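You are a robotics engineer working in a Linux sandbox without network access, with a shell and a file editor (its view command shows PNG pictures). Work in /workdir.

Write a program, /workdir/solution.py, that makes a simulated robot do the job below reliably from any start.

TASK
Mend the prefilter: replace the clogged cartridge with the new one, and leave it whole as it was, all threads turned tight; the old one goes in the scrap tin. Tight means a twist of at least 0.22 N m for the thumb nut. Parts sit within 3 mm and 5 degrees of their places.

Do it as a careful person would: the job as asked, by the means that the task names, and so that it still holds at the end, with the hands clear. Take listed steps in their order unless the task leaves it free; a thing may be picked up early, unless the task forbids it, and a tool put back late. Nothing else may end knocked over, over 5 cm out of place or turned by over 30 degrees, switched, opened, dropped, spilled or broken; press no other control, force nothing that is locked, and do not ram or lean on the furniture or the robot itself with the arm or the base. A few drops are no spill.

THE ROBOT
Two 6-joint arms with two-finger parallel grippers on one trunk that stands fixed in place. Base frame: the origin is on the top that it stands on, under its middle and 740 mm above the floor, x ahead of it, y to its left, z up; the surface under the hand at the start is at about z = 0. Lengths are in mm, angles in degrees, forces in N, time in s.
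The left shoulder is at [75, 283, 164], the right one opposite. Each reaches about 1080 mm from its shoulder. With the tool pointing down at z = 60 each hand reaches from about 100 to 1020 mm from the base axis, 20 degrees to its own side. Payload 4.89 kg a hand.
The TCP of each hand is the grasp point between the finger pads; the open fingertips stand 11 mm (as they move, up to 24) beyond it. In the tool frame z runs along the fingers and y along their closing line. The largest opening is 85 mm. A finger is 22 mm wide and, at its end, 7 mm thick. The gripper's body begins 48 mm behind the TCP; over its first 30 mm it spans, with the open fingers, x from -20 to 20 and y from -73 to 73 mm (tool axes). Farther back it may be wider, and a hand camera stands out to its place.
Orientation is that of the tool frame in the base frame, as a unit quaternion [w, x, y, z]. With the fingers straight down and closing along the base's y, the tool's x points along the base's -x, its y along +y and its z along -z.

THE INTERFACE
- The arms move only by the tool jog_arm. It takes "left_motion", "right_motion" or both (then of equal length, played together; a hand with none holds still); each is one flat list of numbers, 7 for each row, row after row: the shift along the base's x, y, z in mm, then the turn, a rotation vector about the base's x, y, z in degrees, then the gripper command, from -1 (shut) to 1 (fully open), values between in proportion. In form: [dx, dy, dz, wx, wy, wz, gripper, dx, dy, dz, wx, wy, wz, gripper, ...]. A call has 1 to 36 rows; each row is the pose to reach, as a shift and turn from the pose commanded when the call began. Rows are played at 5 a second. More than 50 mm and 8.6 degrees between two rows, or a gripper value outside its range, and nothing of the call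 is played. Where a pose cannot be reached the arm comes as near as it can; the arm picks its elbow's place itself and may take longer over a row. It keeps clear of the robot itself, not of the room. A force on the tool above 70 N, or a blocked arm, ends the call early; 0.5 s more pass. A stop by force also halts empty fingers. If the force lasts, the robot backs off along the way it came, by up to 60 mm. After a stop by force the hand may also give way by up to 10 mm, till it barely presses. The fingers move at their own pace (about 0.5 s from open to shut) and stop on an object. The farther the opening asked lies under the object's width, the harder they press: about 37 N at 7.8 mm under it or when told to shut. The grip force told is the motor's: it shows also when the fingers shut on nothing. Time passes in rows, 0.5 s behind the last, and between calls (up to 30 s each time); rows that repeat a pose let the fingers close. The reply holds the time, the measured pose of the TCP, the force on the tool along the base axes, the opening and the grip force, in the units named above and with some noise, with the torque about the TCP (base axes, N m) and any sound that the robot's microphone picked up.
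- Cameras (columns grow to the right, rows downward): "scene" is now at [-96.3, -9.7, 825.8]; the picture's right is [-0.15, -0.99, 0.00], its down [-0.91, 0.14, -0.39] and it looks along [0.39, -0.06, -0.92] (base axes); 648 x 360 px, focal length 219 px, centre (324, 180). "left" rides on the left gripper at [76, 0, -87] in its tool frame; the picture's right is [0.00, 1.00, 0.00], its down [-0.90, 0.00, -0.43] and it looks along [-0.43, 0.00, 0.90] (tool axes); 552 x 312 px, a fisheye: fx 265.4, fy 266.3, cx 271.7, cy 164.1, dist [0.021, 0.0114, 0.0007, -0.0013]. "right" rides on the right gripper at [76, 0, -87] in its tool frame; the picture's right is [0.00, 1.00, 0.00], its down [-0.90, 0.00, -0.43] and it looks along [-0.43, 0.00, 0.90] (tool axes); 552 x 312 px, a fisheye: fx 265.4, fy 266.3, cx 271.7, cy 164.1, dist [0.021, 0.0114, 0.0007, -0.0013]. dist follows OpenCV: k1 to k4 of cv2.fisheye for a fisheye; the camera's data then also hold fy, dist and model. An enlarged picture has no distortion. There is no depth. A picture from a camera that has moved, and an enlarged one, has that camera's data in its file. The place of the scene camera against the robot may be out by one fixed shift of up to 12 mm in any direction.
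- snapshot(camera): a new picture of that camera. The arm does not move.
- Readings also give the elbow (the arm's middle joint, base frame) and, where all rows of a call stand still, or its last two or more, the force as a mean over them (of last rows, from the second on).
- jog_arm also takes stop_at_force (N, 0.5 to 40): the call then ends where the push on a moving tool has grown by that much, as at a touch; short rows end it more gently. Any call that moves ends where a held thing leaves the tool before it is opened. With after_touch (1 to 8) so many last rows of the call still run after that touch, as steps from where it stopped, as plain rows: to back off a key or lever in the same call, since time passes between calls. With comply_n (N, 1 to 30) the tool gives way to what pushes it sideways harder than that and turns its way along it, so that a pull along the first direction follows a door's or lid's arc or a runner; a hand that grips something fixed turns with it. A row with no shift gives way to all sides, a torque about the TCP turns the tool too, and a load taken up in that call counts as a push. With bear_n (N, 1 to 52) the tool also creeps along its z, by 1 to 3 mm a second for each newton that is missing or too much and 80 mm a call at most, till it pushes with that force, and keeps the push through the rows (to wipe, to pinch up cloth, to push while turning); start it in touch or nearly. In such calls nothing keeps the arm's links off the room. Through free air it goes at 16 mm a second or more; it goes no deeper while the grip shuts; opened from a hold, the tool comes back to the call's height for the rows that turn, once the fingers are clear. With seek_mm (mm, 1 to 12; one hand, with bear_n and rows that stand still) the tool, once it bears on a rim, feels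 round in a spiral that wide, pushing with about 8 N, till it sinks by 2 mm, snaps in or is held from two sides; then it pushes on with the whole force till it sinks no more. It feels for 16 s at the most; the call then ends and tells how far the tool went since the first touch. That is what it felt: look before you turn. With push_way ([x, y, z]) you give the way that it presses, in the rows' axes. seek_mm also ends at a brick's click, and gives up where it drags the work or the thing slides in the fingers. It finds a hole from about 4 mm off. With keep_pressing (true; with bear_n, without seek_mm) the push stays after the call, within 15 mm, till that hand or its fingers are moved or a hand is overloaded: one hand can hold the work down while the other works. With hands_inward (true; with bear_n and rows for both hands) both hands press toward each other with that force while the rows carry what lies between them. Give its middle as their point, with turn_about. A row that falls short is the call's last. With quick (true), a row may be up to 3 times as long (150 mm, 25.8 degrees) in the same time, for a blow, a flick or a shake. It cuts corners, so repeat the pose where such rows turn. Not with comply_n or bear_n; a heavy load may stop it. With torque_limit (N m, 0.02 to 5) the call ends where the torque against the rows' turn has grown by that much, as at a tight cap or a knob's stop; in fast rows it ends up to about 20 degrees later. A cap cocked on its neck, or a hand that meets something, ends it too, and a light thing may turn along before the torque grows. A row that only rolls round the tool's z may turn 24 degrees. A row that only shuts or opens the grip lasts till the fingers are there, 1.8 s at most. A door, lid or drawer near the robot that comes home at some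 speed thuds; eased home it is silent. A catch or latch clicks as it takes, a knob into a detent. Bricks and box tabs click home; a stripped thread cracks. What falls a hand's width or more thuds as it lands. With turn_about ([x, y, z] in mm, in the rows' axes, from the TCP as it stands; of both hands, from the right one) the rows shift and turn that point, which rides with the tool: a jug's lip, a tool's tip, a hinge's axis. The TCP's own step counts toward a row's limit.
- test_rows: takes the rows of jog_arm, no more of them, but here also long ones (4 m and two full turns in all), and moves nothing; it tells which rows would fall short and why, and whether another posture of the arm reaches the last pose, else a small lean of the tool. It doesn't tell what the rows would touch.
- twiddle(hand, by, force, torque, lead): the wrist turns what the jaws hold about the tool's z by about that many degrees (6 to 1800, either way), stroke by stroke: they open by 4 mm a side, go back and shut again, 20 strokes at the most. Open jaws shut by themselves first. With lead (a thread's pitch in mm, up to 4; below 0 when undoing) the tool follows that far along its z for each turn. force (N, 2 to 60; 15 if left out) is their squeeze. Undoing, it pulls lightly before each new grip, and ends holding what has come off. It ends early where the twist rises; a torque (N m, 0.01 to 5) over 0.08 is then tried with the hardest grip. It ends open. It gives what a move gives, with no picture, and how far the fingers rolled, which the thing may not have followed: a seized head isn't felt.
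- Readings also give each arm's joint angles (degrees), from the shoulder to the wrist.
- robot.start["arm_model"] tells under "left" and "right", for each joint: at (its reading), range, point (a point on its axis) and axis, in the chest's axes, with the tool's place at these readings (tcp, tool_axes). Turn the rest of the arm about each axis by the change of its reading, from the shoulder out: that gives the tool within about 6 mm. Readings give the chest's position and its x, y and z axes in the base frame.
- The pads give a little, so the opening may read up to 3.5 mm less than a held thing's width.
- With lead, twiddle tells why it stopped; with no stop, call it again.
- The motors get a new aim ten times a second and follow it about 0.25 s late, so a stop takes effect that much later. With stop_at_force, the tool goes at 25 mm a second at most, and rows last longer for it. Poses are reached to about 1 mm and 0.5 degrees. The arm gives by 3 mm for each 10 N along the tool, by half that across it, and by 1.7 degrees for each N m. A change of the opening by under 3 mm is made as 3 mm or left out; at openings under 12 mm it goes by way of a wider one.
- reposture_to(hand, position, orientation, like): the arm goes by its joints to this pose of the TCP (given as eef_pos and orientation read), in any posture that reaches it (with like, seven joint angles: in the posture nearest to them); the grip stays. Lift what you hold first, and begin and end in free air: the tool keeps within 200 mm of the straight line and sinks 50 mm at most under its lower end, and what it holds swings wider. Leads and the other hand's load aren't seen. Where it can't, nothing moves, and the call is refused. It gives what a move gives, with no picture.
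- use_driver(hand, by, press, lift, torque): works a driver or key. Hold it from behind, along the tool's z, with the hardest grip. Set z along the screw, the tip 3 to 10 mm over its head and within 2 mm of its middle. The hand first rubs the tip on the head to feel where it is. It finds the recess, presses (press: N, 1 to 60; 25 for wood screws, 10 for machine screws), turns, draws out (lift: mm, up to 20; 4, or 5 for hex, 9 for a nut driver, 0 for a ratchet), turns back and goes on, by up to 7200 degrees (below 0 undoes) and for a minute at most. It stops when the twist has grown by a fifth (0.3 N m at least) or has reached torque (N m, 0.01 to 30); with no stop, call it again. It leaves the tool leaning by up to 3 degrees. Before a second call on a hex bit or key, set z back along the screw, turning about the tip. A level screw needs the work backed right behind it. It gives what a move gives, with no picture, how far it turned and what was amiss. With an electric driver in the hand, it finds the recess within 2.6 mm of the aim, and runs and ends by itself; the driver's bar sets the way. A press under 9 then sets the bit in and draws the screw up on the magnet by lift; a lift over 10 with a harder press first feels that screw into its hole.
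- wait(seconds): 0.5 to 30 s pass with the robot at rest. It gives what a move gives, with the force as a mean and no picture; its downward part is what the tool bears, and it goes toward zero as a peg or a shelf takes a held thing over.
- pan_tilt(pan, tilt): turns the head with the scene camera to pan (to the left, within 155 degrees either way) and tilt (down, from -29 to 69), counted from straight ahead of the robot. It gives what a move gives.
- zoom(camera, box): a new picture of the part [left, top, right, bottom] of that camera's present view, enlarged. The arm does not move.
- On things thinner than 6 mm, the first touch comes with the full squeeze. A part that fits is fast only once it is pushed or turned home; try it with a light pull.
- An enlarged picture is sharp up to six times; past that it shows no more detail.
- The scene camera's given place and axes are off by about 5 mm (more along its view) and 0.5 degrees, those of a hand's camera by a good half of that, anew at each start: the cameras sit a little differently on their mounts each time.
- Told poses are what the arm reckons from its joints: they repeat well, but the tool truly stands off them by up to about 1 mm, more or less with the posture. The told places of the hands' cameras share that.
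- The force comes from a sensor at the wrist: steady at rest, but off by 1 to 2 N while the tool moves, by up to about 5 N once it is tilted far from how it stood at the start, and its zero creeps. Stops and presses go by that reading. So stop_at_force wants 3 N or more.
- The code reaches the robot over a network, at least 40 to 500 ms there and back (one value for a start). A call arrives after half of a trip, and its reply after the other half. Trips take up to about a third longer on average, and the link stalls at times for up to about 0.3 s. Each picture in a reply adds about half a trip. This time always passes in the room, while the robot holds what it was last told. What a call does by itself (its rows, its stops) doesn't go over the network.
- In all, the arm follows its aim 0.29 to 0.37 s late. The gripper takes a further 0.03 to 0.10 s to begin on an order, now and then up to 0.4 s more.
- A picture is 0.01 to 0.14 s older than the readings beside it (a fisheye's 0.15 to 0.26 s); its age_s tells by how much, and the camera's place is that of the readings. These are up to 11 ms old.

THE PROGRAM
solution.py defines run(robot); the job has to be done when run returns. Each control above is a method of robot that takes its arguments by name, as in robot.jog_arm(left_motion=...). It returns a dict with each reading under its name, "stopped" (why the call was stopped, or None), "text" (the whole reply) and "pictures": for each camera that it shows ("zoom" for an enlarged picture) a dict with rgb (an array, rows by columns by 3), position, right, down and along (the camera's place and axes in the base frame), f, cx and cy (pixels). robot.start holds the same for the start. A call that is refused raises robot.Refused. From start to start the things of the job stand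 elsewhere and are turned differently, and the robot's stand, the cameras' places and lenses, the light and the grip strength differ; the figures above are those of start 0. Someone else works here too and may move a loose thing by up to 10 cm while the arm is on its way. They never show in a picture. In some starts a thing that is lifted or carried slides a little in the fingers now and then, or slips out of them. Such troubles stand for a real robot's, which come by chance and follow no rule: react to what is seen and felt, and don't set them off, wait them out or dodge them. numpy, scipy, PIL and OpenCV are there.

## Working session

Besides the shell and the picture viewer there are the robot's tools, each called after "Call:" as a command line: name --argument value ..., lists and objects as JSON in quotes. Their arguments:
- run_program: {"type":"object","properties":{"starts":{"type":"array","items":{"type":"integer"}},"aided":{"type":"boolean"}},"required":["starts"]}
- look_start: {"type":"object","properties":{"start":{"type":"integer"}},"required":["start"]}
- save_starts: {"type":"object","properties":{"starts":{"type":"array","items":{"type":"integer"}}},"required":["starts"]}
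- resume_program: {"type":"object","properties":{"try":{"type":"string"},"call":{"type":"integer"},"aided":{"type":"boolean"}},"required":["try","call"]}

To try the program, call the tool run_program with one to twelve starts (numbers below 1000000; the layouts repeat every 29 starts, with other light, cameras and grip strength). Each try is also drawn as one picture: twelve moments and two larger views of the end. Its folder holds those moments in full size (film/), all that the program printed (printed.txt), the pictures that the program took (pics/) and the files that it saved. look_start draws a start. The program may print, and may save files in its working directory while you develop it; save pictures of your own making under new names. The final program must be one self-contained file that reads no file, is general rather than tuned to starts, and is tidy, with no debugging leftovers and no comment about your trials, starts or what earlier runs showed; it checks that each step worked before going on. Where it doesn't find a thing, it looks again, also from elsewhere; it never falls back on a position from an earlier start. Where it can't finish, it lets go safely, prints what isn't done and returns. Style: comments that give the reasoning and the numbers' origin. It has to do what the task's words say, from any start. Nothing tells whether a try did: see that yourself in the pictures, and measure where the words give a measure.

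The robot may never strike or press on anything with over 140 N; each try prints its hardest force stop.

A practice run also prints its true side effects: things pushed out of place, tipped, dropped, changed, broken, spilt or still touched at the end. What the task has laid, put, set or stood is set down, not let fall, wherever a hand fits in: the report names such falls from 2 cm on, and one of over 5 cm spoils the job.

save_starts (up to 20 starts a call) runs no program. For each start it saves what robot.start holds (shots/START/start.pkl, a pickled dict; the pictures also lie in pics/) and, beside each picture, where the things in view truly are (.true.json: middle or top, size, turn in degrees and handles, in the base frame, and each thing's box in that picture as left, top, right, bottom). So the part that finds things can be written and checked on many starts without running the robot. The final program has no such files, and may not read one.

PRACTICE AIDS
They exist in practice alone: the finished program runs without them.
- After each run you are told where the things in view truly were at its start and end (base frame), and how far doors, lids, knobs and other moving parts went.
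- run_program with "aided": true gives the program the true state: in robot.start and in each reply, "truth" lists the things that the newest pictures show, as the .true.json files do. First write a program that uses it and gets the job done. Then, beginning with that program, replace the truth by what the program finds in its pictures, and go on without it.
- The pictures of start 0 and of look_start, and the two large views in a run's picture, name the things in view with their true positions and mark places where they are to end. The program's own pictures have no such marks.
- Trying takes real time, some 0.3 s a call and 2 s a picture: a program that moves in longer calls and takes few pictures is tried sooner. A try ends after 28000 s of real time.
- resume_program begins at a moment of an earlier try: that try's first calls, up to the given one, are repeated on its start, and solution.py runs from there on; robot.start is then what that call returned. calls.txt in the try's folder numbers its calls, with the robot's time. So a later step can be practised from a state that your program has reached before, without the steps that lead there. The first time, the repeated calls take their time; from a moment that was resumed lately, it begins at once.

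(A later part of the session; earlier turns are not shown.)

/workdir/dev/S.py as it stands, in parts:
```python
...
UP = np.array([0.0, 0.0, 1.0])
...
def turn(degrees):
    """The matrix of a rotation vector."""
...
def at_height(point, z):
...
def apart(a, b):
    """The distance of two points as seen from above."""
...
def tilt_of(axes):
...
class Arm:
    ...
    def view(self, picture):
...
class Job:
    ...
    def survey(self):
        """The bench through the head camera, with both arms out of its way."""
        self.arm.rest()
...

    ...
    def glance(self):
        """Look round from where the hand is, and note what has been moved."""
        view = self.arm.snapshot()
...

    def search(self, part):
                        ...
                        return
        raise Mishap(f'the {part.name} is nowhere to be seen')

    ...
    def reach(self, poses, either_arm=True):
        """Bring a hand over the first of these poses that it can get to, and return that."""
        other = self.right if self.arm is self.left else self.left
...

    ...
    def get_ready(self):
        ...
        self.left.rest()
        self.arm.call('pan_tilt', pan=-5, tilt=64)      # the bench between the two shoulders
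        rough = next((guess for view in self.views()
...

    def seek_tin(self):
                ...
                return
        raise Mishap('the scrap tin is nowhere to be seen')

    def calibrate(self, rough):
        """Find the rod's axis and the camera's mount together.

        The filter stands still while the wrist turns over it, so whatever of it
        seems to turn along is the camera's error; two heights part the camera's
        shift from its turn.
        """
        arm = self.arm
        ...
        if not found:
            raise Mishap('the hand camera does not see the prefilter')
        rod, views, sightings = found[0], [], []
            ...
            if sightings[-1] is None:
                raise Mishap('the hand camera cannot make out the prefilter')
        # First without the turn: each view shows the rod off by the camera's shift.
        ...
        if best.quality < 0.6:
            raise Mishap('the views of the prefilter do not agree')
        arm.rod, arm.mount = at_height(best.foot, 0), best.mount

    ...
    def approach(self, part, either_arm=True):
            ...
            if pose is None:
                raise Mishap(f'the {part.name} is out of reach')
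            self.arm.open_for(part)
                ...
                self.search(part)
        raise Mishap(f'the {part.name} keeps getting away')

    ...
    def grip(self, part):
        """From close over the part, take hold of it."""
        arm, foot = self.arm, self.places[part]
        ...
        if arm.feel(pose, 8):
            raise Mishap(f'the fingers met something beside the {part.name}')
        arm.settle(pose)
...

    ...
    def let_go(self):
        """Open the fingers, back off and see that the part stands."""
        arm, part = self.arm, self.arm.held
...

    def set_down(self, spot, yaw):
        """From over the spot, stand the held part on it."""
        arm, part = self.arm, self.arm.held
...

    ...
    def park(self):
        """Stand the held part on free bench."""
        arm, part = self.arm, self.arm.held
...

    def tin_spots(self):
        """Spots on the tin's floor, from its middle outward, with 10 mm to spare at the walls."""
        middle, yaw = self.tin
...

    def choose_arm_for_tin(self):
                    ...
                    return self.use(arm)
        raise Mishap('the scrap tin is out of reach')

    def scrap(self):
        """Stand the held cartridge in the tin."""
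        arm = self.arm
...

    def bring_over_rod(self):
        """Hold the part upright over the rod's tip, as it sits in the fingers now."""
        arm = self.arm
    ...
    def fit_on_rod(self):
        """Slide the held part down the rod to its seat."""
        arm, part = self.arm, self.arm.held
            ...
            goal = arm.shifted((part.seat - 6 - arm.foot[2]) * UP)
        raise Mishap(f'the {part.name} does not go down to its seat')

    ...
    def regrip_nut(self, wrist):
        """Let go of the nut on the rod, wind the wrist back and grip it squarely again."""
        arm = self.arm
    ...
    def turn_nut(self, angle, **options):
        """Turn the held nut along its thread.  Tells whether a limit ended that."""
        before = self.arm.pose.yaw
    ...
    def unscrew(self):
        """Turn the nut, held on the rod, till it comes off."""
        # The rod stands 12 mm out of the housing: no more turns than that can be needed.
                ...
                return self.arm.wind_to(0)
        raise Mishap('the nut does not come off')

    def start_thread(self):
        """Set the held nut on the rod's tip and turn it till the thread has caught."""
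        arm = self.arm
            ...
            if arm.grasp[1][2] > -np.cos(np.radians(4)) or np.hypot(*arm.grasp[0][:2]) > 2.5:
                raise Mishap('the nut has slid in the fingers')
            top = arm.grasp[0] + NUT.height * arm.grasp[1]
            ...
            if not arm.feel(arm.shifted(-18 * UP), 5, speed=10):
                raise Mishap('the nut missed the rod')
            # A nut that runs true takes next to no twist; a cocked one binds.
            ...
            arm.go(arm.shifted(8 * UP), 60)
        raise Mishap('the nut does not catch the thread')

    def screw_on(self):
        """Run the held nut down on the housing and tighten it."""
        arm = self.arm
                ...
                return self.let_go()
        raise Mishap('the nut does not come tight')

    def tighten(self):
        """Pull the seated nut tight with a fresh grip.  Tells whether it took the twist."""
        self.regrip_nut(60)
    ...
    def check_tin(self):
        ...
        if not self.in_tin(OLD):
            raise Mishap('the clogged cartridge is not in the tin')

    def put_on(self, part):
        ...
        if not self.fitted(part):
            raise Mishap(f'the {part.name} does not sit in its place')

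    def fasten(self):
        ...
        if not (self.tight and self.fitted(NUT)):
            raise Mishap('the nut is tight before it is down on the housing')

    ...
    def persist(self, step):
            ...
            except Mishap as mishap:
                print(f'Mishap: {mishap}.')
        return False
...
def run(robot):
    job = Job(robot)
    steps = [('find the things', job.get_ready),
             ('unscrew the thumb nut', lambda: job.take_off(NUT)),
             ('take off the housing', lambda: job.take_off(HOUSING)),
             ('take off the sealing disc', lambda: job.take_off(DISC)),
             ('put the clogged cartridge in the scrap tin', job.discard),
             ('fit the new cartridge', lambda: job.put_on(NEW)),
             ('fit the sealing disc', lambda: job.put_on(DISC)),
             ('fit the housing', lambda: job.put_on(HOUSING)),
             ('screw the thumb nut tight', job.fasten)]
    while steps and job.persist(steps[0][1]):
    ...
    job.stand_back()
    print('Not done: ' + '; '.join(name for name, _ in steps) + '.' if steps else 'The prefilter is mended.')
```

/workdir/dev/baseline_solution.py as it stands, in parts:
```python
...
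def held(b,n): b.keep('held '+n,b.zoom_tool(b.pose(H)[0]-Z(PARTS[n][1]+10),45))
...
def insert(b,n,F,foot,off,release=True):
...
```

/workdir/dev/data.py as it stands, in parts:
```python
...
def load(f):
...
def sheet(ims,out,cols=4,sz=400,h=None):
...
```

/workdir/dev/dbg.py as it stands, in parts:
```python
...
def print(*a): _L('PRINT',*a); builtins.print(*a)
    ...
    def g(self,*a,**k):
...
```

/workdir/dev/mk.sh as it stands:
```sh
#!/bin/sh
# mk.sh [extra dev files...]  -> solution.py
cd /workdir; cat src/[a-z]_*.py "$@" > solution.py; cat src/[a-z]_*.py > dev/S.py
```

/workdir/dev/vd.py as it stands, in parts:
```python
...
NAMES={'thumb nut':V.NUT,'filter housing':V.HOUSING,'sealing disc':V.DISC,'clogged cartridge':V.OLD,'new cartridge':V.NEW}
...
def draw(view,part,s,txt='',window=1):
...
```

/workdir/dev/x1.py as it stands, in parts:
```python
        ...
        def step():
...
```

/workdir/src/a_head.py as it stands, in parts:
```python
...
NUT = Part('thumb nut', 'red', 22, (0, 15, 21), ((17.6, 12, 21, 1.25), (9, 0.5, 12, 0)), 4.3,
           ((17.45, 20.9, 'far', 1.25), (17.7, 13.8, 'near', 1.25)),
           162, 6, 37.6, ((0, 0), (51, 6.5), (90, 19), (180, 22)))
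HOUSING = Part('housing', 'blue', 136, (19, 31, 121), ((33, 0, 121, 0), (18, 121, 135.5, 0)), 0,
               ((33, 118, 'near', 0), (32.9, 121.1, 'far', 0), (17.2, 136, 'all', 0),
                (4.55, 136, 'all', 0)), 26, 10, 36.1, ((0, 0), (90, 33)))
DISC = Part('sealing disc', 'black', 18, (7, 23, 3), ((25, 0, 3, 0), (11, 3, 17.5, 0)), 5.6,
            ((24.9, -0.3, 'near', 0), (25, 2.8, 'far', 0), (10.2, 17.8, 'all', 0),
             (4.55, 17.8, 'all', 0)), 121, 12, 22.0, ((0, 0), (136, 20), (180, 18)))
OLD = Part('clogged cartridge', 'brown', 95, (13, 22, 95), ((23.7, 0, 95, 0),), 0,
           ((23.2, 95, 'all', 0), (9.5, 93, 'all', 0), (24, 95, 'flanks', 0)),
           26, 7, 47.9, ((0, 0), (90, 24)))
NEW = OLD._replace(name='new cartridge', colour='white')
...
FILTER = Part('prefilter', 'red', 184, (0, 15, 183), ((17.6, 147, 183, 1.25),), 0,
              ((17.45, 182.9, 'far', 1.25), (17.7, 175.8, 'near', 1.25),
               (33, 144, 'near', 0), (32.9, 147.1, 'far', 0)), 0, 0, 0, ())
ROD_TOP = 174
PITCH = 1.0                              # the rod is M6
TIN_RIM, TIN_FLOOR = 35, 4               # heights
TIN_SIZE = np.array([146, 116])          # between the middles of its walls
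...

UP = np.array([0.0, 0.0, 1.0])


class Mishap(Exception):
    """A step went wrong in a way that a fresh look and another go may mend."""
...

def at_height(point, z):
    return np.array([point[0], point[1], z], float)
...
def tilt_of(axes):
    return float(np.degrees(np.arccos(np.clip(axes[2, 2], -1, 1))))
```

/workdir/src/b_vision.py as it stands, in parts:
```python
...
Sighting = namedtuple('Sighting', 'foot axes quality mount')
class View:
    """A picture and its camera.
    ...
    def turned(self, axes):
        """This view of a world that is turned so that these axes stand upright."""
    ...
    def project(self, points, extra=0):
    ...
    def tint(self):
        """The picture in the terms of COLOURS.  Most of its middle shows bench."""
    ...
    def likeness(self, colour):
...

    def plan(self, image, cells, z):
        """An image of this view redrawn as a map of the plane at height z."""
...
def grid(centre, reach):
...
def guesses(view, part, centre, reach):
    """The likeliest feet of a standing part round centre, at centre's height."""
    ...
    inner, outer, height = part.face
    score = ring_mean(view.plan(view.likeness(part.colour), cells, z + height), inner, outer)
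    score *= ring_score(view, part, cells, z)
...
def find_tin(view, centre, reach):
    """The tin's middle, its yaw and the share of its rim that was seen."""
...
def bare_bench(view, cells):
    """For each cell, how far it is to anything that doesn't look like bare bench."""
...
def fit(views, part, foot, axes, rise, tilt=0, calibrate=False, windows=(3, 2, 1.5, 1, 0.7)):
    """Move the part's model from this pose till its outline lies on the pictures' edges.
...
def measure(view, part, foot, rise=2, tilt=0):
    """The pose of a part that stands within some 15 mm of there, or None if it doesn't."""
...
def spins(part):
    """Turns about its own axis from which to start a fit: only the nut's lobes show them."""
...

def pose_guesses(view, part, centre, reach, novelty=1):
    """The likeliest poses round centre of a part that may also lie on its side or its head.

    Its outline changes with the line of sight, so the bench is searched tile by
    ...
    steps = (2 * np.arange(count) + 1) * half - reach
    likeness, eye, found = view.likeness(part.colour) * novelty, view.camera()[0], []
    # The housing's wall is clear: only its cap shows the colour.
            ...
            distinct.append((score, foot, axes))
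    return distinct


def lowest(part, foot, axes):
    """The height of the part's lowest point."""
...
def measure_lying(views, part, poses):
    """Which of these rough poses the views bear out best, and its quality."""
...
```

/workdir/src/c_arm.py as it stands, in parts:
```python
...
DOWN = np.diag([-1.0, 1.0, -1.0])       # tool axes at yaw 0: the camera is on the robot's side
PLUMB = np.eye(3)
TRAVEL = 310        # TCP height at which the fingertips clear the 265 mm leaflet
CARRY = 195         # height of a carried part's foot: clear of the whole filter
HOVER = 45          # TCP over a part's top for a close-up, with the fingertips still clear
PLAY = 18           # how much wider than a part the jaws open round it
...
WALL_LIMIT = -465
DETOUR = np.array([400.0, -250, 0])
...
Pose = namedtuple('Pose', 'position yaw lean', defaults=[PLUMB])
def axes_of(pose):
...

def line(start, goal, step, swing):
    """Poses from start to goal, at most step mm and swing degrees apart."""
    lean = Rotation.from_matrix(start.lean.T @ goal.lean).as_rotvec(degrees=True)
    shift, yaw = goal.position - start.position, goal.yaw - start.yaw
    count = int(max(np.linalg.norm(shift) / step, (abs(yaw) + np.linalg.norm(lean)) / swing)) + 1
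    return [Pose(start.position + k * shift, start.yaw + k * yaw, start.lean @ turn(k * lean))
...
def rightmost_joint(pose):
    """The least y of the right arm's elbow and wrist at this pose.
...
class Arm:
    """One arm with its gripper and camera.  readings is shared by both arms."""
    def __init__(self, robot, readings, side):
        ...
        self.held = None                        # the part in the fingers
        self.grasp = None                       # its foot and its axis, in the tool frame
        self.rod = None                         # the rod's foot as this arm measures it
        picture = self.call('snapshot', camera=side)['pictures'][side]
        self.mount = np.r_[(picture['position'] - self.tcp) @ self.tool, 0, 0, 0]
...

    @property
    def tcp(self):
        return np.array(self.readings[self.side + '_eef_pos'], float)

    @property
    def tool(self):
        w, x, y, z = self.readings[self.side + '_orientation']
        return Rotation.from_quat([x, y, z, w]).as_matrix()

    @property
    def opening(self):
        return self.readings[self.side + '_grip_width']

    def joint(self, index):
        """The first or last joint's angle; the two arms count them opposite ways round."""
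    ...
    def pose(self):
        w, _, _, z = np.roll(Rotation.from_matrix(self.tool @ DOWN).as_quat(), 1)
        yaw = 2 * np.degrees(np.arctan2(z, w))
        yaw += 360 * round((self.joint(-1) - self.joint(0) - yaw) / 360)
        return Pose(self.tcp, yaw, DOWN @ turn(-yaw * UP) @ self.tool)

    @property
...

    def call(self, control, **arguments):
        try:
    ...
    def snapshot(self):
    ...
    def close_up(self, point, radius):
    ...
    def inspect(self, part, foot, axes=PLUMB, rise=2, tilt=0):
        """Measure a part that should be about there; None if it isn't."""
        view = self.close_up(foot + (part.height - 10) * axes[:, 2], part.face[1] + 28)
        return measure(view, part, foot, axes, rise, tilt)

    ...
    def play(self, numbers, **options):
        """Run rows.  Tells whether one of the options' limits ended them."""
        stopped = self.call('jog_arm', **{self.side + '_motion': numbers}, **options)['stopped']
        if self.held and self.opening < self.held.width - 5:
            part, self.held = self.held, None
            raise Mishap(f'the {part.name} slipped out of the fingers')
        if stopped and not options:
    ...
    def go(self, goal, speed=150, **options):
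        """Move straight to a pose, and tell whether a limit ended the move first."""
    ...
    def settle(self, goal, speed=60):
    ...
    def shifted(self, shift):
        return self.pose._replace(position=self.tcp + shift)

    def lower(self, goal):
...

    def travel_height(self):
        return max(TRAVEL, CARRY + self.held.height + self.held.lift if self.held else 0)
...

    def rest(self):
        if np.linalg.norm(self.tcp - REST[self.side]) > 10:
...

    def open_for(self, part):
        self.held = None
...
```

```bash
cd /workdir; cat > /tmp/t14.py <<'E'
import sys,time; sys.path.insert(0,'/workdir/dev')
from vd import *
def vw(d): return V.View(d['pic'],d['hand'],d['mount'])
def cen(part,f,a): return f+a[:,2]*part.height/2
part=V.HOUSING; ims=[]
for f in sorted(glob.glob('/workdir/runs/023_*/d_*far_housing.pkl')):
    d=load(f); c=np.array(d['truth']['filter housing']['centre']); far,near=vw(d),vw(load(glob.glob(f.rsplit('/',1)[0]+'/d_*near_housing.pkl')[0]))
    G=V.pose_guesses(far,part,V.at_height(c+[10,-10,0],0),90)
    sc,ft,ax=next(g for g in G if V.tilt_of(g[2])>80)
    s=f"{f.split('/')[3][9:]:>3} {sc:.2f} d{V.apart(cen(part,ft,ax),c):.0f} "
    for dh in (-4,0,4):
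      for rise,tilt,w in ((4,5,(6,4,3,2,2)),(4,5,(2,2,2))):
        a2=V.turn(dh*V.UP)@ax; f2=ft+125*(ax[:,2]-a2[:,2])
        m=V.fit([far,near],part._replace(edges=()),f2,a2,rise,tilt,windows=w)
        s+='| q%.2f t%.0f z%.0f'%(m.quality,V.tilt_of(m.axes),cen(part,m.foot,m.axes)[2]-c[2])
    print(s)
    if f.split('/')[3][9:] in ('19','4','8'):
        m=V.measure_lying([far,near],part,[(ft,ax)]); ims+=[draw(v,part._replace(edges=()),m,'',2) for v in (far,near)]
sheet(ims[::2]+ims[1::2],'/tmp/a.png',3,600)
E
python3 /tmp/t14.py
```

```text
  0 0.47 d2 | q0.64 t85 z-7| q0.50 t89 z-2| q0.78 t90 z-1| q0.78 t90 z-1| q0.59 t86 z-5| q0.44 t88 z-4
  1 0.37 d1 | q0.52 t85 z-5| q0.31 t88 z-0| q0.56 t85 z-6| q0.50 t89 z-2| q0.65 t83 z-9| q0.44 t89 z-4
 10 0.61 d3 | q0.51 t91 z-0| q0.36 t91 z-5| q0.80 t91 z-0| q0.73 t90 z-4| q0.77 t91 z-1| q0.44 t91 z-2
 19 0.41 d1 | q0.59 t84 z-9| q0.41 t88 z-4| q0.67 t84 z-9| q0.65 t90 z-1| q0.65 t84 z-8| q0.55 t90 z-1
  2 0.45 d1 | q0.72 t85 z-5| q0.46 t90 z-2| q0.81 t90 z-0| q0.83 t91 z-0| q0.80 t90 z-1| q0.55 t91 z0
 20 0.34 d3 | q0.73 t90 z-1| q0.74 t90 z-0| q0.60 t87 z-4| q0.51 t90 z-1| q0.55 t84 z-7| q0.31 t88 z-4
  3 0.47 d1 | q0.57 t90 z-1| q0.41 t90 z-2| q0.83 t90 z-2| q0.82 t90 z-2| q0.66 t86 z-6| q0.48 t91 z-2
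  4 0.31 d3 | q0.67 t84 z-9| q0.71 t89 z-2| q0.62 t84 z-9| q0.53 t88 z-4| q0.55 t83 z-9| q0.32 t88 z-3
  5 0.35 d3 | q0.69 t85 z-7| q0.30 t90 z-1| q0.71 t88 z-4| q0.57 t86 z-6| q0.71 t88 z-4| q0.50 t88 z-4
  8 0.36 d2 | q0.48 t86 z-6| q0.35 t90 z-2| q0.58 t85 z-7| q0.52 t90 z-3| q0.65 t86 z-6| q0.41 t89 z0
```

View /tmp/a.png

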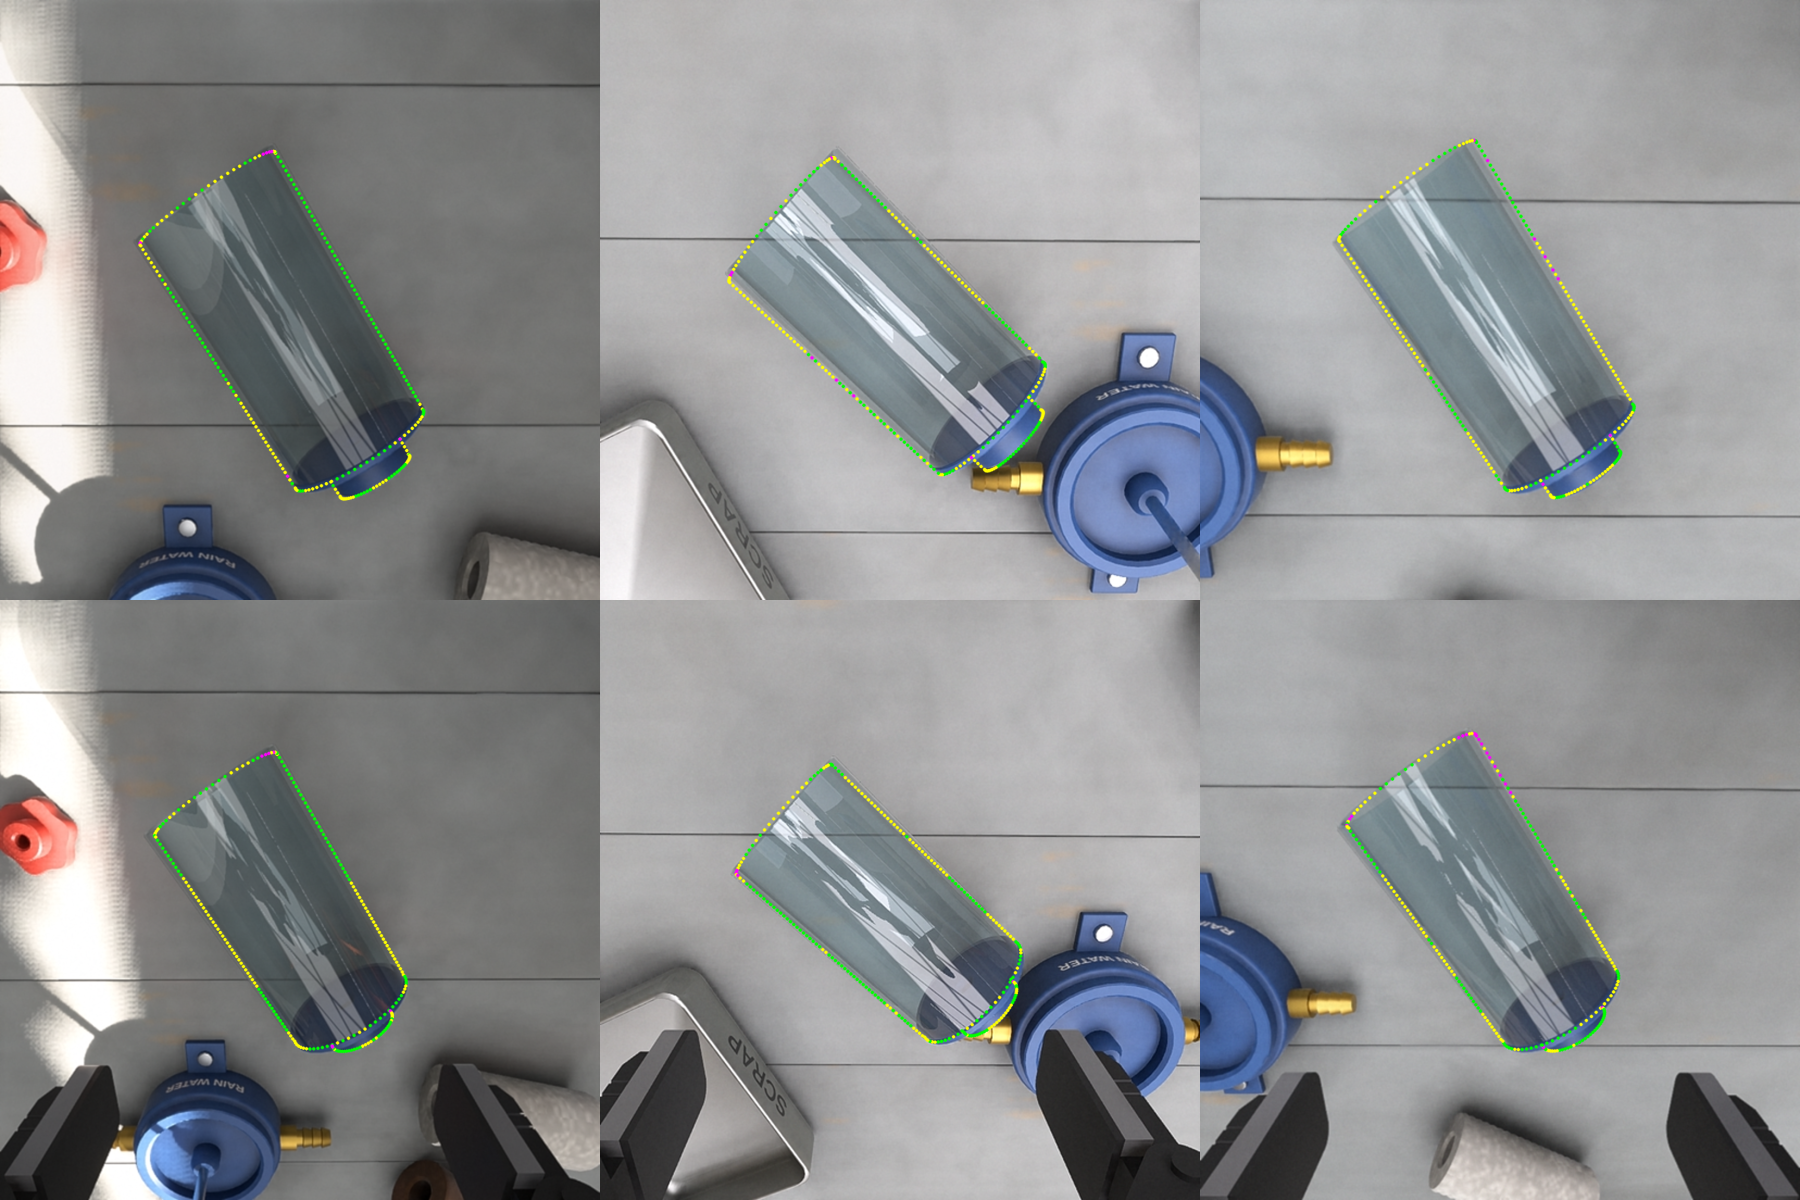

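```bash
cd /workdir; python3 - <<'E'
p='src/b_vision.py'; s=open(p).read()
a=s.index('def lowest')
s=s[:a]+'''def middle_of(part, foot, axes):
    return foot + part.height / 2 * axes[:, 2]


def lowest(part, foot, axes):
    """The height of the part's lowest point."""
    return min(foot[2] + z * axes[2, 2] - radius * np.hypot(*axes[:2, 2])
               for radius, bottom, top, _ in part.solids for z in (bottom, top))


def measure_lying(views, part, rough_foot, rough_axes):
    """The pose of a part, any way up, that is within some 5 mm and 15 degrees of a guess."""
    foot, axes, quality, mount = max(
        (fit(views, part._replace(edges=()), rough_foot, rough_axes @ turn(spin * UP), 4, 5,
             windows=(6, 4, 3, 2, 2)) for spin in spins(part)), key=lambda s: s.quality)
    # It may lie on or against something, but that is less likely than the guess,
    # and it hardly lies in the bench.
    height, tilt = lowest(part, foot, axes), tilt_of(axes) - tilt_of(rough_axes)
    quality *= np.exp(-(height / (10 + part.height / 2 if height < 0 else 80)) ** 2 - (tilt / 50) ** 2)
    if height < 2 and abs(tilt) < 12:       # it rests on the bench as guessed
        heading = np.degrees(np.arctan2(axes[1, 2], axes[0, 2]))
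        middle, axes = middle_of(part, foot, axes), turn(heading * UP) @ turn([0, tilt_of(rough_axes), 0])
        foot = at_height(middle - part.height / 2 * axes[:, 2], rough_foot[2])
    return Sighting(foot, axes, quality, mount)
'''
s=s.replace('''    def plan(self, image, cells, z):''','''    def novelty(self, earlier):
        """Weights that favour what differs from an earlier picture of the same view."""
        change = np.linalg.norm(cv2.blur(self.tint() - earlier.tint(), (7, 7)), axis=2)
        return np.clip(change / 0.15, 0.2, 1).astype(np.float32) ** 2

    def plan(self, image, cells, z):''')
open(p,'w').write(s)
p='/tmp/t12.py'; s=open(p).read()
s=s.replace("V.measure_lying([far,near],part,[(ft,ax)])","V.measure_lying([far,near],part,ft,ax)")
open(p,'w').write(s)
E
dev/mk.sh dev/dbg.py; OMP_NUM_THREADS=1 OPENBLAS_NUM_THREADS=1 python3 /tmp/t12.py | cut -c1-110 | grep -E "hous|thumb|t136 n|t180 n"
cat > /tmp/t15.py <<'E'
import sys,time; sys.path.insert(0,'/workdir/dev')
from vd import *
def cen(part,f,a): return f+a[:,2]*part.height/2
for r in sorted(glob.glob('/workdir/runs/023_*')):
    ref=V.View(load(glob.glob(r+'/d_*scene_ref.pkl')[0])['pic']); d=load(glob.glob(r+'/d_*scene_all.pkl')[0]); v=V.View(d['pic'])
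    nov=v.novelty(ref); s=r[-7:]+' '
    for n,part in NAMES.items():
        t=d['truth'][n]; c=np.array(t['centre']); s+=f"| {n[:3]} t{t['tilt']}"
        for w in (1,nov):
            t0=time.time(); G=V.pose_guesses(v,part,V.BENCH,V.BENCH_REACH,w); P=[]
            for sc,f,a in G:
                m=cen(part,f,a)
                if all(V.apart(m,p[1])>50 for p in P): P.append((sc,m))
            k=next((i for i,p in enumerate(P) if V.apart(p[1],c)<45),None)
            s+=f" {k}/{len(P)}"+(' %.2f'%P[k][0] if k is not None and w is nov else '')
        s+=' %.0fs'%(time.time()-t0)
    print(s,flush=True)
E
python3 /tmp/t15.py
```

```text
  0 housing t 90 n1 | #0 0.47 t90>q0.78 t90 d2 z0 1.6+0.1s
 20 housing t 90 n2 | #0 0.34 t90>q0.59 t90 d2 z0| #1 0.29 t0>q0.31 t0 d110 z35 2.1+0.1s
  1 housing t 90 n2 | #0 0.37 t90>q0.54 t90 d2 z0| #1 0.23 t90>q0.27 t90 d19 z0 1.1+0.1s
  8 housing t 90 n1 | #0 0.36 t90>q0.56 t90 d2 z0 2.1+0.1s
  2 housing t 90 n2 | #0 0.45 t90>q0.81 t90 d1 z0| #1 0.27 t90>q0.29 t90 d10 z0 1.6+0.1s
  3 housing t 90 n1 | #0 0.47 t90>q0.83 t90 d2 z0 1.1+0.1s
 19 housing t 90 n1 | #0 0.41 t90>q0.63 t90 d3 z0 1.1+0.1s
  5 housing t 90 n2 | #0 0.35 t90>q0.70 t90 d1 z0| #1 0.32 t0>q0.33 t0 d84 z38 2.1+0.1s
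 10 housing t 90 n1 | #0 0.61 t90>q0.80 t90 d1 z0 1.6+0.1s
  4 housing t 90 n8 | #0 0.31 t90>q0.58 t90 d4 z0| #1 0.30 t0>q0.34 t0 d84 z35| #4 0.23 t90>q0.30 t90 d89 z0 1
  8 sealing t180 n7 | #0 0.67 t180>q0.88 t180 d1 z0| #1 0.64 t136>q0.53 t152 d5 z-4| #2 0.59 t136>q0.52 t152 d
  5 sealing t136 n6 | #0 0.58 t136>q0.72 t136 d1 z-0| #5 0.35 t136>q0.70 t136 d1 z-0| #3 0.42 t136>q0.51 t149 
 10 sealing t180 n8 | #0 0.60 t180>q0.84 t180 d1 z0| #1 0.58 t136>q0.58 t151 d5 z-3| #2 0.54 t136>q0.50 t153 d
  0 thumbnu t 51 n7 | #3 0.47 t51>q0.82 t51 d1 z0| #1 0.51 t0>q0.38 t0 d3 z-2| #0 0.53 t51>q0.37 t51 d8 z0 0.2
 20 thumbnu t  0 n5 | #2 0.57 t0>q0.77 t0 d0 z0| #1 0.69 t51>q0.55 t22 d2 z1| #0 0.71 t51>q0.54 t22 d2 z2 0.2+
  1 thumbnu t 51 n5 | #0 0.53 t51>q0.79 t51 d0 z0| #4 0.38 t51>q0.54 t51 d6 z0| #2 0.49 t0>q0.48 t14 d4 z-5 0.
  8 thumbnu t 51 n4 | #2 0.54 t51>q0.78 t51 d1 z0| #0 0.61 t0>q0.51 t16 d2 z-7| #1 0.55 t51>q0.43 t26 d3 z-7 0
  3 thumbnu t 51 n6 | #2 0.47 t51>q0.82 t51 d1 z0| #0 0.56 t0>q0.45 t0 d1 z-2| #5 0.34 t51>q0.43 t51 d7 z0 0.2
 19 thumbnu t180 n7 | #3 0.52 t180>q0.68 t180 d1 z0| #6 0.37 t51>q0.53 t51 d4 z2| #4 0.51 t51>q0.51 t51 d4 z2 
_start0 | thu t51 1/5 0/3 0.44 1s| fil t90 1/25 1/8 0.33 5s| sea t0 0/31 0/11 0.66 3s| clo t90 0/3 0/1 0.71 1s| new t90 0/57 0/16 0.74 4s
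_start1 | thu t51 1/5 0/3 0.48 2s| fil t90 1/25 1/8 0.30 3s| sea t0 0/30 0/11 0.65 3s| clo t90 0/4 0/1 0.56 1s| new t90 0/56 0/15 0.62 3s
start10 | thu t61 4/7 0/3 0.31 2s| fil t90 1/29 1/8 0.30 5s| sea t180 0/36 0/10 0.73 3s| clo t90 0/5 0/2 0.68 1s| new t90 0/63 0/13 0.69 4s
start19 | thu t180 0/5 0/4 0.48 2s| fil t90 0/22 0/7 0.40 5s| sea t0 0/29 0/9 0.64 3s| clo t90 0/2 0/2 0.81 1s| new t90 0/58 0/16 0.63 4s
_start2 | thu t180 1/5 0/3 0.48 3s| fil t90 0/26 0/8 0.38 4s| sea t0 0/33 0/9 0.58 4s| clo t90 0/4 0/1 0.64 1s| new t90 0/58 0/13 0.62 4s
start20 | thu t0 0/4 0/3 0.61 2s| fil t90 2/20 3/9 0.24 5s| sea t0 0/30 0/8 0.62 3s| clo t0 0/3 0/2 0.59 1s| new t90 0/62 0/13 0.55 3s
_start3 | thu t51 1/5 0/3 0.54 1s| fil t90 0/24 0/10 0.43 5s| sea t72 None/29 None/8 3s| clo t90 0/4 0/1 0.67 1s| new t0 24/55 2/11 0.23 4s
_start4 | thu t180 None/4 None/2 1s| fil t90 1/25 1/7 0.31 5s| sea t0 0/30 0/9 0.61 3s| clo t90 0/5 0/1 0.61 1s| new t0 0/57 0/11 0.50 4s
_start5 | thu t180 None/4 None/4 2s| fil t90 1/25 1/16 0.30 8s| sea t136 0/34 0/18 0.57 4s| clo t90 0/5 0/5 0.67 1s| new t90 0/61 0/26 0.68 5s
_start8 | thu t51 1/7 0/4 0.60 2s| fil t90 4/28 1/8 0.22 4s| sea t180 0/31 0/10 0.82 3s| clo t90 0/5 0/1 0.72 1s| new t90 0/53 0/14 0.75 3s
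```

```bash
cd /workdir; python3 - <<'E'
p='src/b_vision.py'; s=open(p).read()
a=s.index('    def novelty(self'); b=s.index('    def plan(self')
s=s[:a]+s[b:]
s=s.replace("def pose_guesses(view, part, centre, reach, novelty=1):","def pose_guesses(view, part, centre, reach):").replace("view.likeness(part.colour) * novelty,","view.likeness(part.colour),")
s=s.replace('''    """The likeliest poses round centre of a part that may also lie on its side or its head.
''','''    """Score, foot and axes, best first, for a part round centre that may lie any way up.
''')
s=s.replace("    return distinct\n","    return [guess for guess in distinct if guess[0] > 0.5 * distinct[0][0]]\n")
open(p,'w').write(s)

p='src/a_head.py'; s=open(p).read()
s=s.replace('''def at_height(point, z):''','''def swing(start, end):
    """The matrix of the shortest turn from one direction to another."""
    return Rotation.align_vectors([end], [start])[0].as_matrix()


def angle(a, b):
    """Between two unit vectors."""
    return float(np.degrees(np.arccos(np.clip(a @ b, -1, 1))))


def at_height(point, z):''')
s=s.replace("    return float(np.degrees(np.arccos(np.clip(axes[2, 2], -1, 1))))","    return angle(axes[:, 2], UP)")
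open(p,'w').write(s)
E
grep -n "angle\b" src/*.py | grep -v "def angle\|#" | head -30
```

```text
src/a_head.py:104:    return angle(axes[:, 2], UP)
src/b_vision.py:48:            angle = np.arctan2(radius, z)
src/b_vision.py:49:            scale = angle * np.polyval([*lens['dist'][::-1], 1], angle ** 2) / radius
src/b_vision.py:130:    """rim_score of a rectangle, leaving out its corners."""
src/b_vision.py:204:    return np.reshape([[radius * np.cos(angle), radius * np.sin(angle), z, *UP]
src/b_vision.py:205:                       for angle in angles for z in np.arange(bottom + step, top - 2, step)], (-1, 6))
src/c_arm.py:86:        """The first or last joint's angle; the two arms count them opposite ways round."""
src/c_arm.py:234:    def spin(self, angle, step=24, lead=0, **options):
src/c_arm.py:236:        count = int(abs(angle) / (step - 0.1)) + 1
src/c_arm.py:239:            numbers += [*(k * angle / 360 * lead * axis), *(k * angle * axis), self.grip]
src/d_job.py:385:    def turn_nut(self, angle, **options):
src/d_job.py:388:        stopped = self.arm.spin(angle, lead=PITCH, **options)
```

```bash
cd /workdir; python3 - <<'E'
p='src/a_head.py'; s=open(p).read()
s=s.replace('''def angle(a, b):
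    """Between two unit vectors."""''','''def between(a, b):
    """The angle of two unit vectors."""''').replace("return angle(axes[:, 2], UP)","return between(axes[:, 2], UP)")
s=s.replace('''UP = np.array([0.0, 0.0, 1.0])
''','''UP = np.array([0.0, 0.0, 1.0])
PLUMB = np.eye(3)
''')
open(p,'w').write(s)

p='src/c_arm.py'; s=open(p).read()
def rep(a,b,n=1):
    global s
    assert s.count(a)==n,(a,s.count(a)); s=s.replace(a,b)
rep("PLUMB = np.eye(3)\n","")
rep("CARRY = 195         # height of a carried part's foot: clear of the whole filter","CARRY = 195         # height of a carried part's foot: clear of the whole filter\nTIPS = 22.5         # how far the fingertips reach past the TCP when they hold a part")
rep('''def line(start, goal, step, swing):
    """Poses from start to goal, at most step mm and swing degrees apart."""''','''def pose_of(position, axes, about=0):
    """The pose with these tool axes whose yaw is nearest to about."""
    _, _, z, w = Rotation.from_matrix(axes @ DOWN).as_quat()
    yaw = 2 * np.degrees(np.arctan2(z, w))
    yaw += 360 * round((about - yaw) / 360)
    return Pose(position, yaw, DOWN @ turn(-yaw * UP) @ axes)


def pointing(position, yaw, way):
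    """The pose whose tool is swung from straight down till it points this way."""
    return Pose(position, yaw, swing(UP, way @ turn(yaw * UP) @ DOWN))


def moved(pose, shift):
    return pose._replace(position=pose.position + shift)


def backed(pose, distance):
    return moved(pose, -distance * axes_of(pose)[:, 2])


def hand_balls(pose, opening):
    """The hand as balls: their middles and radii.  The last six are the wrist, any way round."""
    half = opening / 2
    balls = [(x, side * y, z, radius) for side in (1, -1) for x, y, z, radius in (
        (6, half + 4, 18, 4), (-6, half + 4, 18, 4), (6, half + 5, 6, 5), (-6, half + 5, 6, 5),    # pads
        (0, half + 10, -8, 11), (0, half / 2 + 32, -35, 20), (0, 45, -63, 22))]                    # links
    balls += [(0, 0, -68, 20), (0, 0, -120, 45), (0, 0, -180, 45), (76, 0, -87, 32)]   # body, camera
    balls += [(*turn(bearing * UP)[:2, 0] * 100, -242, 60) for bearing in range(0, 360, 60)]
    balls = np.array(balls, float)
    return pose.position + balls[:, :3] @ axes_of(pose).T, balls[:, 3]


def line(start, goal, step, sweep):
    """Poses from start to goal, at most step mm and sweep degrees apart."""''')
rep("np.linalg.norm(lean)) / swing)","np.linalg.norm(lean)) / sweep)")
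rep('''        self.grasp = None ''','''        self.width = 0                          # where they hold it
        self.grasp = None ''')
rep('''        w, _, _, z = np.roll(Rotation.from_matrix(self.tool @ DOWN).as_quat(), 1)
        yaw = 2 * np.degrees(np.arctan2(z, w))
        yaw += 360 * round((self.joint(-1) - self.joint(0) - yaw) / 360)
        return Pose(self.tcp, yaw, DOWN @ turn(-yaw * UP) @ self.tool)
''','''        return pose_of(self.tcp, self.tool, about=self.joint(-1) - self.joint(0))
''')
rep('''    def call(self, control''','''    @property
    def part_axes(self):
        return self.tool @ swing(-UP, self.grasp[1]) @ DOWN

    @property
    def skew(self):
        """The held part's angle against a square grip from above."""
        return between(self.grasp[1], -UP)

    @property
    def slipped(self):
        return self.held is not None and self.opening < self.width - 5

    def call(self, control''')
rep('''        return measure(view, part, foot, axes, rise, tilt)''','''        seen = measure(view.turned(axes), part, foot @ axes, rise, tilt)
        return seen and seen._replace(foot=axes @ seen.foot, axes=axes @ seen.axes)''')
rep('''        if self.held and self.opening < self.held.width - 5:
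            part, self.held = self.held, None
            raise Mishap(f'the {part.name} slipped out of the fingers')''','''        if self.slipped:
            raise Mishap(f'the {self.held.name} slipped out of the fingers')''')
rep("        return self.pose._replace(position=self.tcp + shift)","        return moved(self.pose, shift)")
a=s.index('    def travel_height(self):'); b=s.index('    def rest(self):')
s=s[:a]+'''    def travel_height(self, to):
        if self.held is None:
            return TRAVEL
        # The lower a part is carried, the less comes of a fall.  Only far behind
        # the filter has the leaflet, which slopes back, risen to that height.
        low = CARRY + self.held.height + self.held.lift
        return low if max(self.tcp[0], to[0]) < self.rod[0] + 160 else max(low, TRAVEL)

    def rise(self):
        height = self.travel_height(self.tcp)
        if self.tcp[2] < height - 2:
            self.go(self.shifted((height - self.tcp[2]) * UP), 80 if self.held else 150)

    def route(self, goal, back=0):
        """The corners of a way up and over everything to above a pose, or None if there is none.

        The pose itself has to be in reach too, and the last back mm along its tool.
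        """
        here, near = self.pose, backed(goal, back)
        height = max(self.travel_height(near.position), near.position[2])
        up = here._replace(position=at_height(here.position, max(height, here.position[2])))
        over = goal._replace(position=at_height(near.position, height))
        ways = [[up, over]]
        if self.side == 'right':
            ways.append([up, Pose(at_height(DETOUR, height), 0), over])
        for way in ways:
            corners = [here, *way, near, goal]
            poses = [pose for start, end in zip(corners, corners[1:]) for pose in line(start, end, 70, 30)]
            if self.side == 'right':
                # An arm that stands past the limit already may come back from it.
                limit = min(WALL_LIMIT, rightmost_joint(here) - 5, rightmost_joint(up) - 5)
                if min(map(rightmost_joint, poses)) < limit:
                    continue
            rows = self.rows(poses[::-1][::len(poses) // 37 + 1][::-1])
            if 'every row is in reach' in self.robot.test_rows(**{self.side + '_motion': rows}):
                return way
        return None

    def travel(self, way):
        if way[0].position[2] > self.tcp[2] + 2:
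            self.go(way[0], 80 if self.held else 150)
        for corner in way[1:]:
            self.go(corner, 120 if self.held else 200)

    def travel_to(self, goal):
        way = self.route(goal)
        if way is None:
            raise Mishap(f'the {self.side} arm has no way to {goal.position.round()}')
        self.travel(way)

'''+s[b:]
a=s.index('    def open_for(self'); 
s=s[:a]+'''    def open_for(self, width):
        self.held = None
        for _ in range(2):
            self.set_jaws((width + PLAY) / 42.5 - 1)
            if abs(self.opening - width - PLAY) < 6:
                return
        raise Mishap('the jaws do not open')

    def clamp(self, part, width):
        for _ in range(2):
            self.set_jaws(-1)
            if abs(self.opening - width) < 3:
                self.held, self.width = part, width
                self.grasp = (part.height + part.lift) * UP, -UP
                return
        raise Mishap(f'the jaws shut to {self.opening} mm, which is not the {part.name}')

    def check_grasp(self):
        """See how the part sits in the fingers now, for it may have slid.  Tells whether it shows."""
        seen = self.inspect(self.held, self.foot, self.part_axes, rise=4, tilt=6)
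        if seen:
            self.grasp = (seen.foot - self.tcp) @ self.tool, seen.axes[:, 2] @ self.tool
        return seen is not None

    def holding_at(self, foot, yaw):
        """The pose in which the held part stands upright with its foot there."""
        own_foot, axis = self.grasp
        pose = Pose(foot, yaw, swing(axis, -UP))
        return moved(pose, -axes_of(pose) @ own_foot)
'''
open(p,'w').write(s)
E
cat > src/d_job.py <<'E'

# ------------------------------------------------------------------- the job

BENCH, BENCH_REACH = np.array([330.0, -20, 0]), 360     # what the head camera searches
# Arm, x, y and yaw from which the hands look at the rest: behind the filter,
# to the sides, and back at the arms' own bases.
LOOKOUTS = (('left', 330, 60, 0), ('left', 400, 380, 0), ('left', 300, 150, 135),
            ('right', 380, -230, 0), ('right', 330, -100, -135))
# What an upright hand cannot reach: round the arms' bases and the head's post.
UNREACHED = ((60, 420, 250), (60, -420, 250), (0, 0, 100))
MEETING = np.array([440.0, 20, 430])    # where the hands pass a part, well over the leaflet
STROKE = 280        # of the wrist's 350 degrees
TRIES = 6           # goes at one step before giving up


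class Job:
    def __init__(self, robot):
        self.robot = robot
        readings = dict(robot.start)
        self.left, self.right = (Arm(robot, readings, side) for side in ('left', 'right'))
        self.arm = self.left        # the one at work; the other one rests
        self.places = {}            # each part's foot, as last seen
        self.fallen = {}            # the axes of those that do not stand
        self.rod = None
        self.tin = None             # middle, yaw
        self.head_shift = np.zeros(3)       # what the head camera is off by
        self.cells = grid(BENCH, BENCH_REACH)
        self.bare = None            # for each cell, how far the bench is bare round it
        self.aim = None             # the pose that a hand last set out for
        self.shunned = []           # those that led to a mishap in this step
        self.picked_at = None       # where a fallen part was picked up

    @property
    def other(self):
        return self.right if self.arm is self.left else self.left

    # Where things are.

    def on_rod(self, part):
        return apart(self.places[part], self.rod) < 12

    def fitted(self, part):
        foot = self.places[part]
        return apart(foot, self.rod) < 2.5 and abs(foot[2] - part.seat) < 1.8

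    def in_tin(self, point):
        middle, yaw = self.tin
        return (np.abs((point - middle) @ turn(yaw * UP))[:2] < TIN_SIZE / 2).all()

    def middle(self, part):
        return middle_of(part, self.places[part], self.fallen.get(part, PLUMB))

    def note(self, part, foot, axes=PLUMB):
        self.fallen.pop(part, None)
        floor = TIN_FLOOR * self.in_tin(foot)
        if tilt_of(axes) > 12:
            self.fallen[part] = axes
        elif abs(foot[2] - floor) < 8:      # the floor's height is better known than seen
            foot = at_height(foot, floor)
        self.places[part] = foot

    def taken(self, part, middle):
        """Whether another part is there: by their edges the two cartridges are alike."""
        return any(np.linalg.norm(middle - self.middle(other)) < 25 and not self.on_rod(other)
                   for other in self.places if other is not part)

    def obstacles(self, but):
        """Everything but one part, as upright cylinders: x, y, radius, height."""
        # The filter's base with half of its spigots, its rod, and the tin's walls.
        things = [(*self.rod[:2], 60, 30), (*self.rod[:2], 4, ROD_TOP)]
        middle, yaw = self.tin
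        for k in np.linspace(-1, 1, 25):
            for point in ((k, 1), (k, -1), (1, k), (-1, k)):
                things.append((*middle[:2] + turn(yaw * UP)[:2, :2] @ (point * TIN_SIZE / 2), 3, TIN_RIM))
        for part in set(self.places) - {but}:
            axis, radius = self.fallen.get(part, PLUMB)[:, 2], part.solids[0][0] + 1
            for x, y, z in self.places[part] + np.linspace(0, part.height, 5)[:, None] * axis:
                things.append((x, y, radius, z + radius * np.hypot(*axis[:2])))
        return np.array(things)

    # Looking for them.

    def survey(self):
        """The bench through the head camera, with both arms out of its way."""
        self.arm.rest()
        view = View(self.arm.call('snapshot', camera='scene')['pictures']['scene'])
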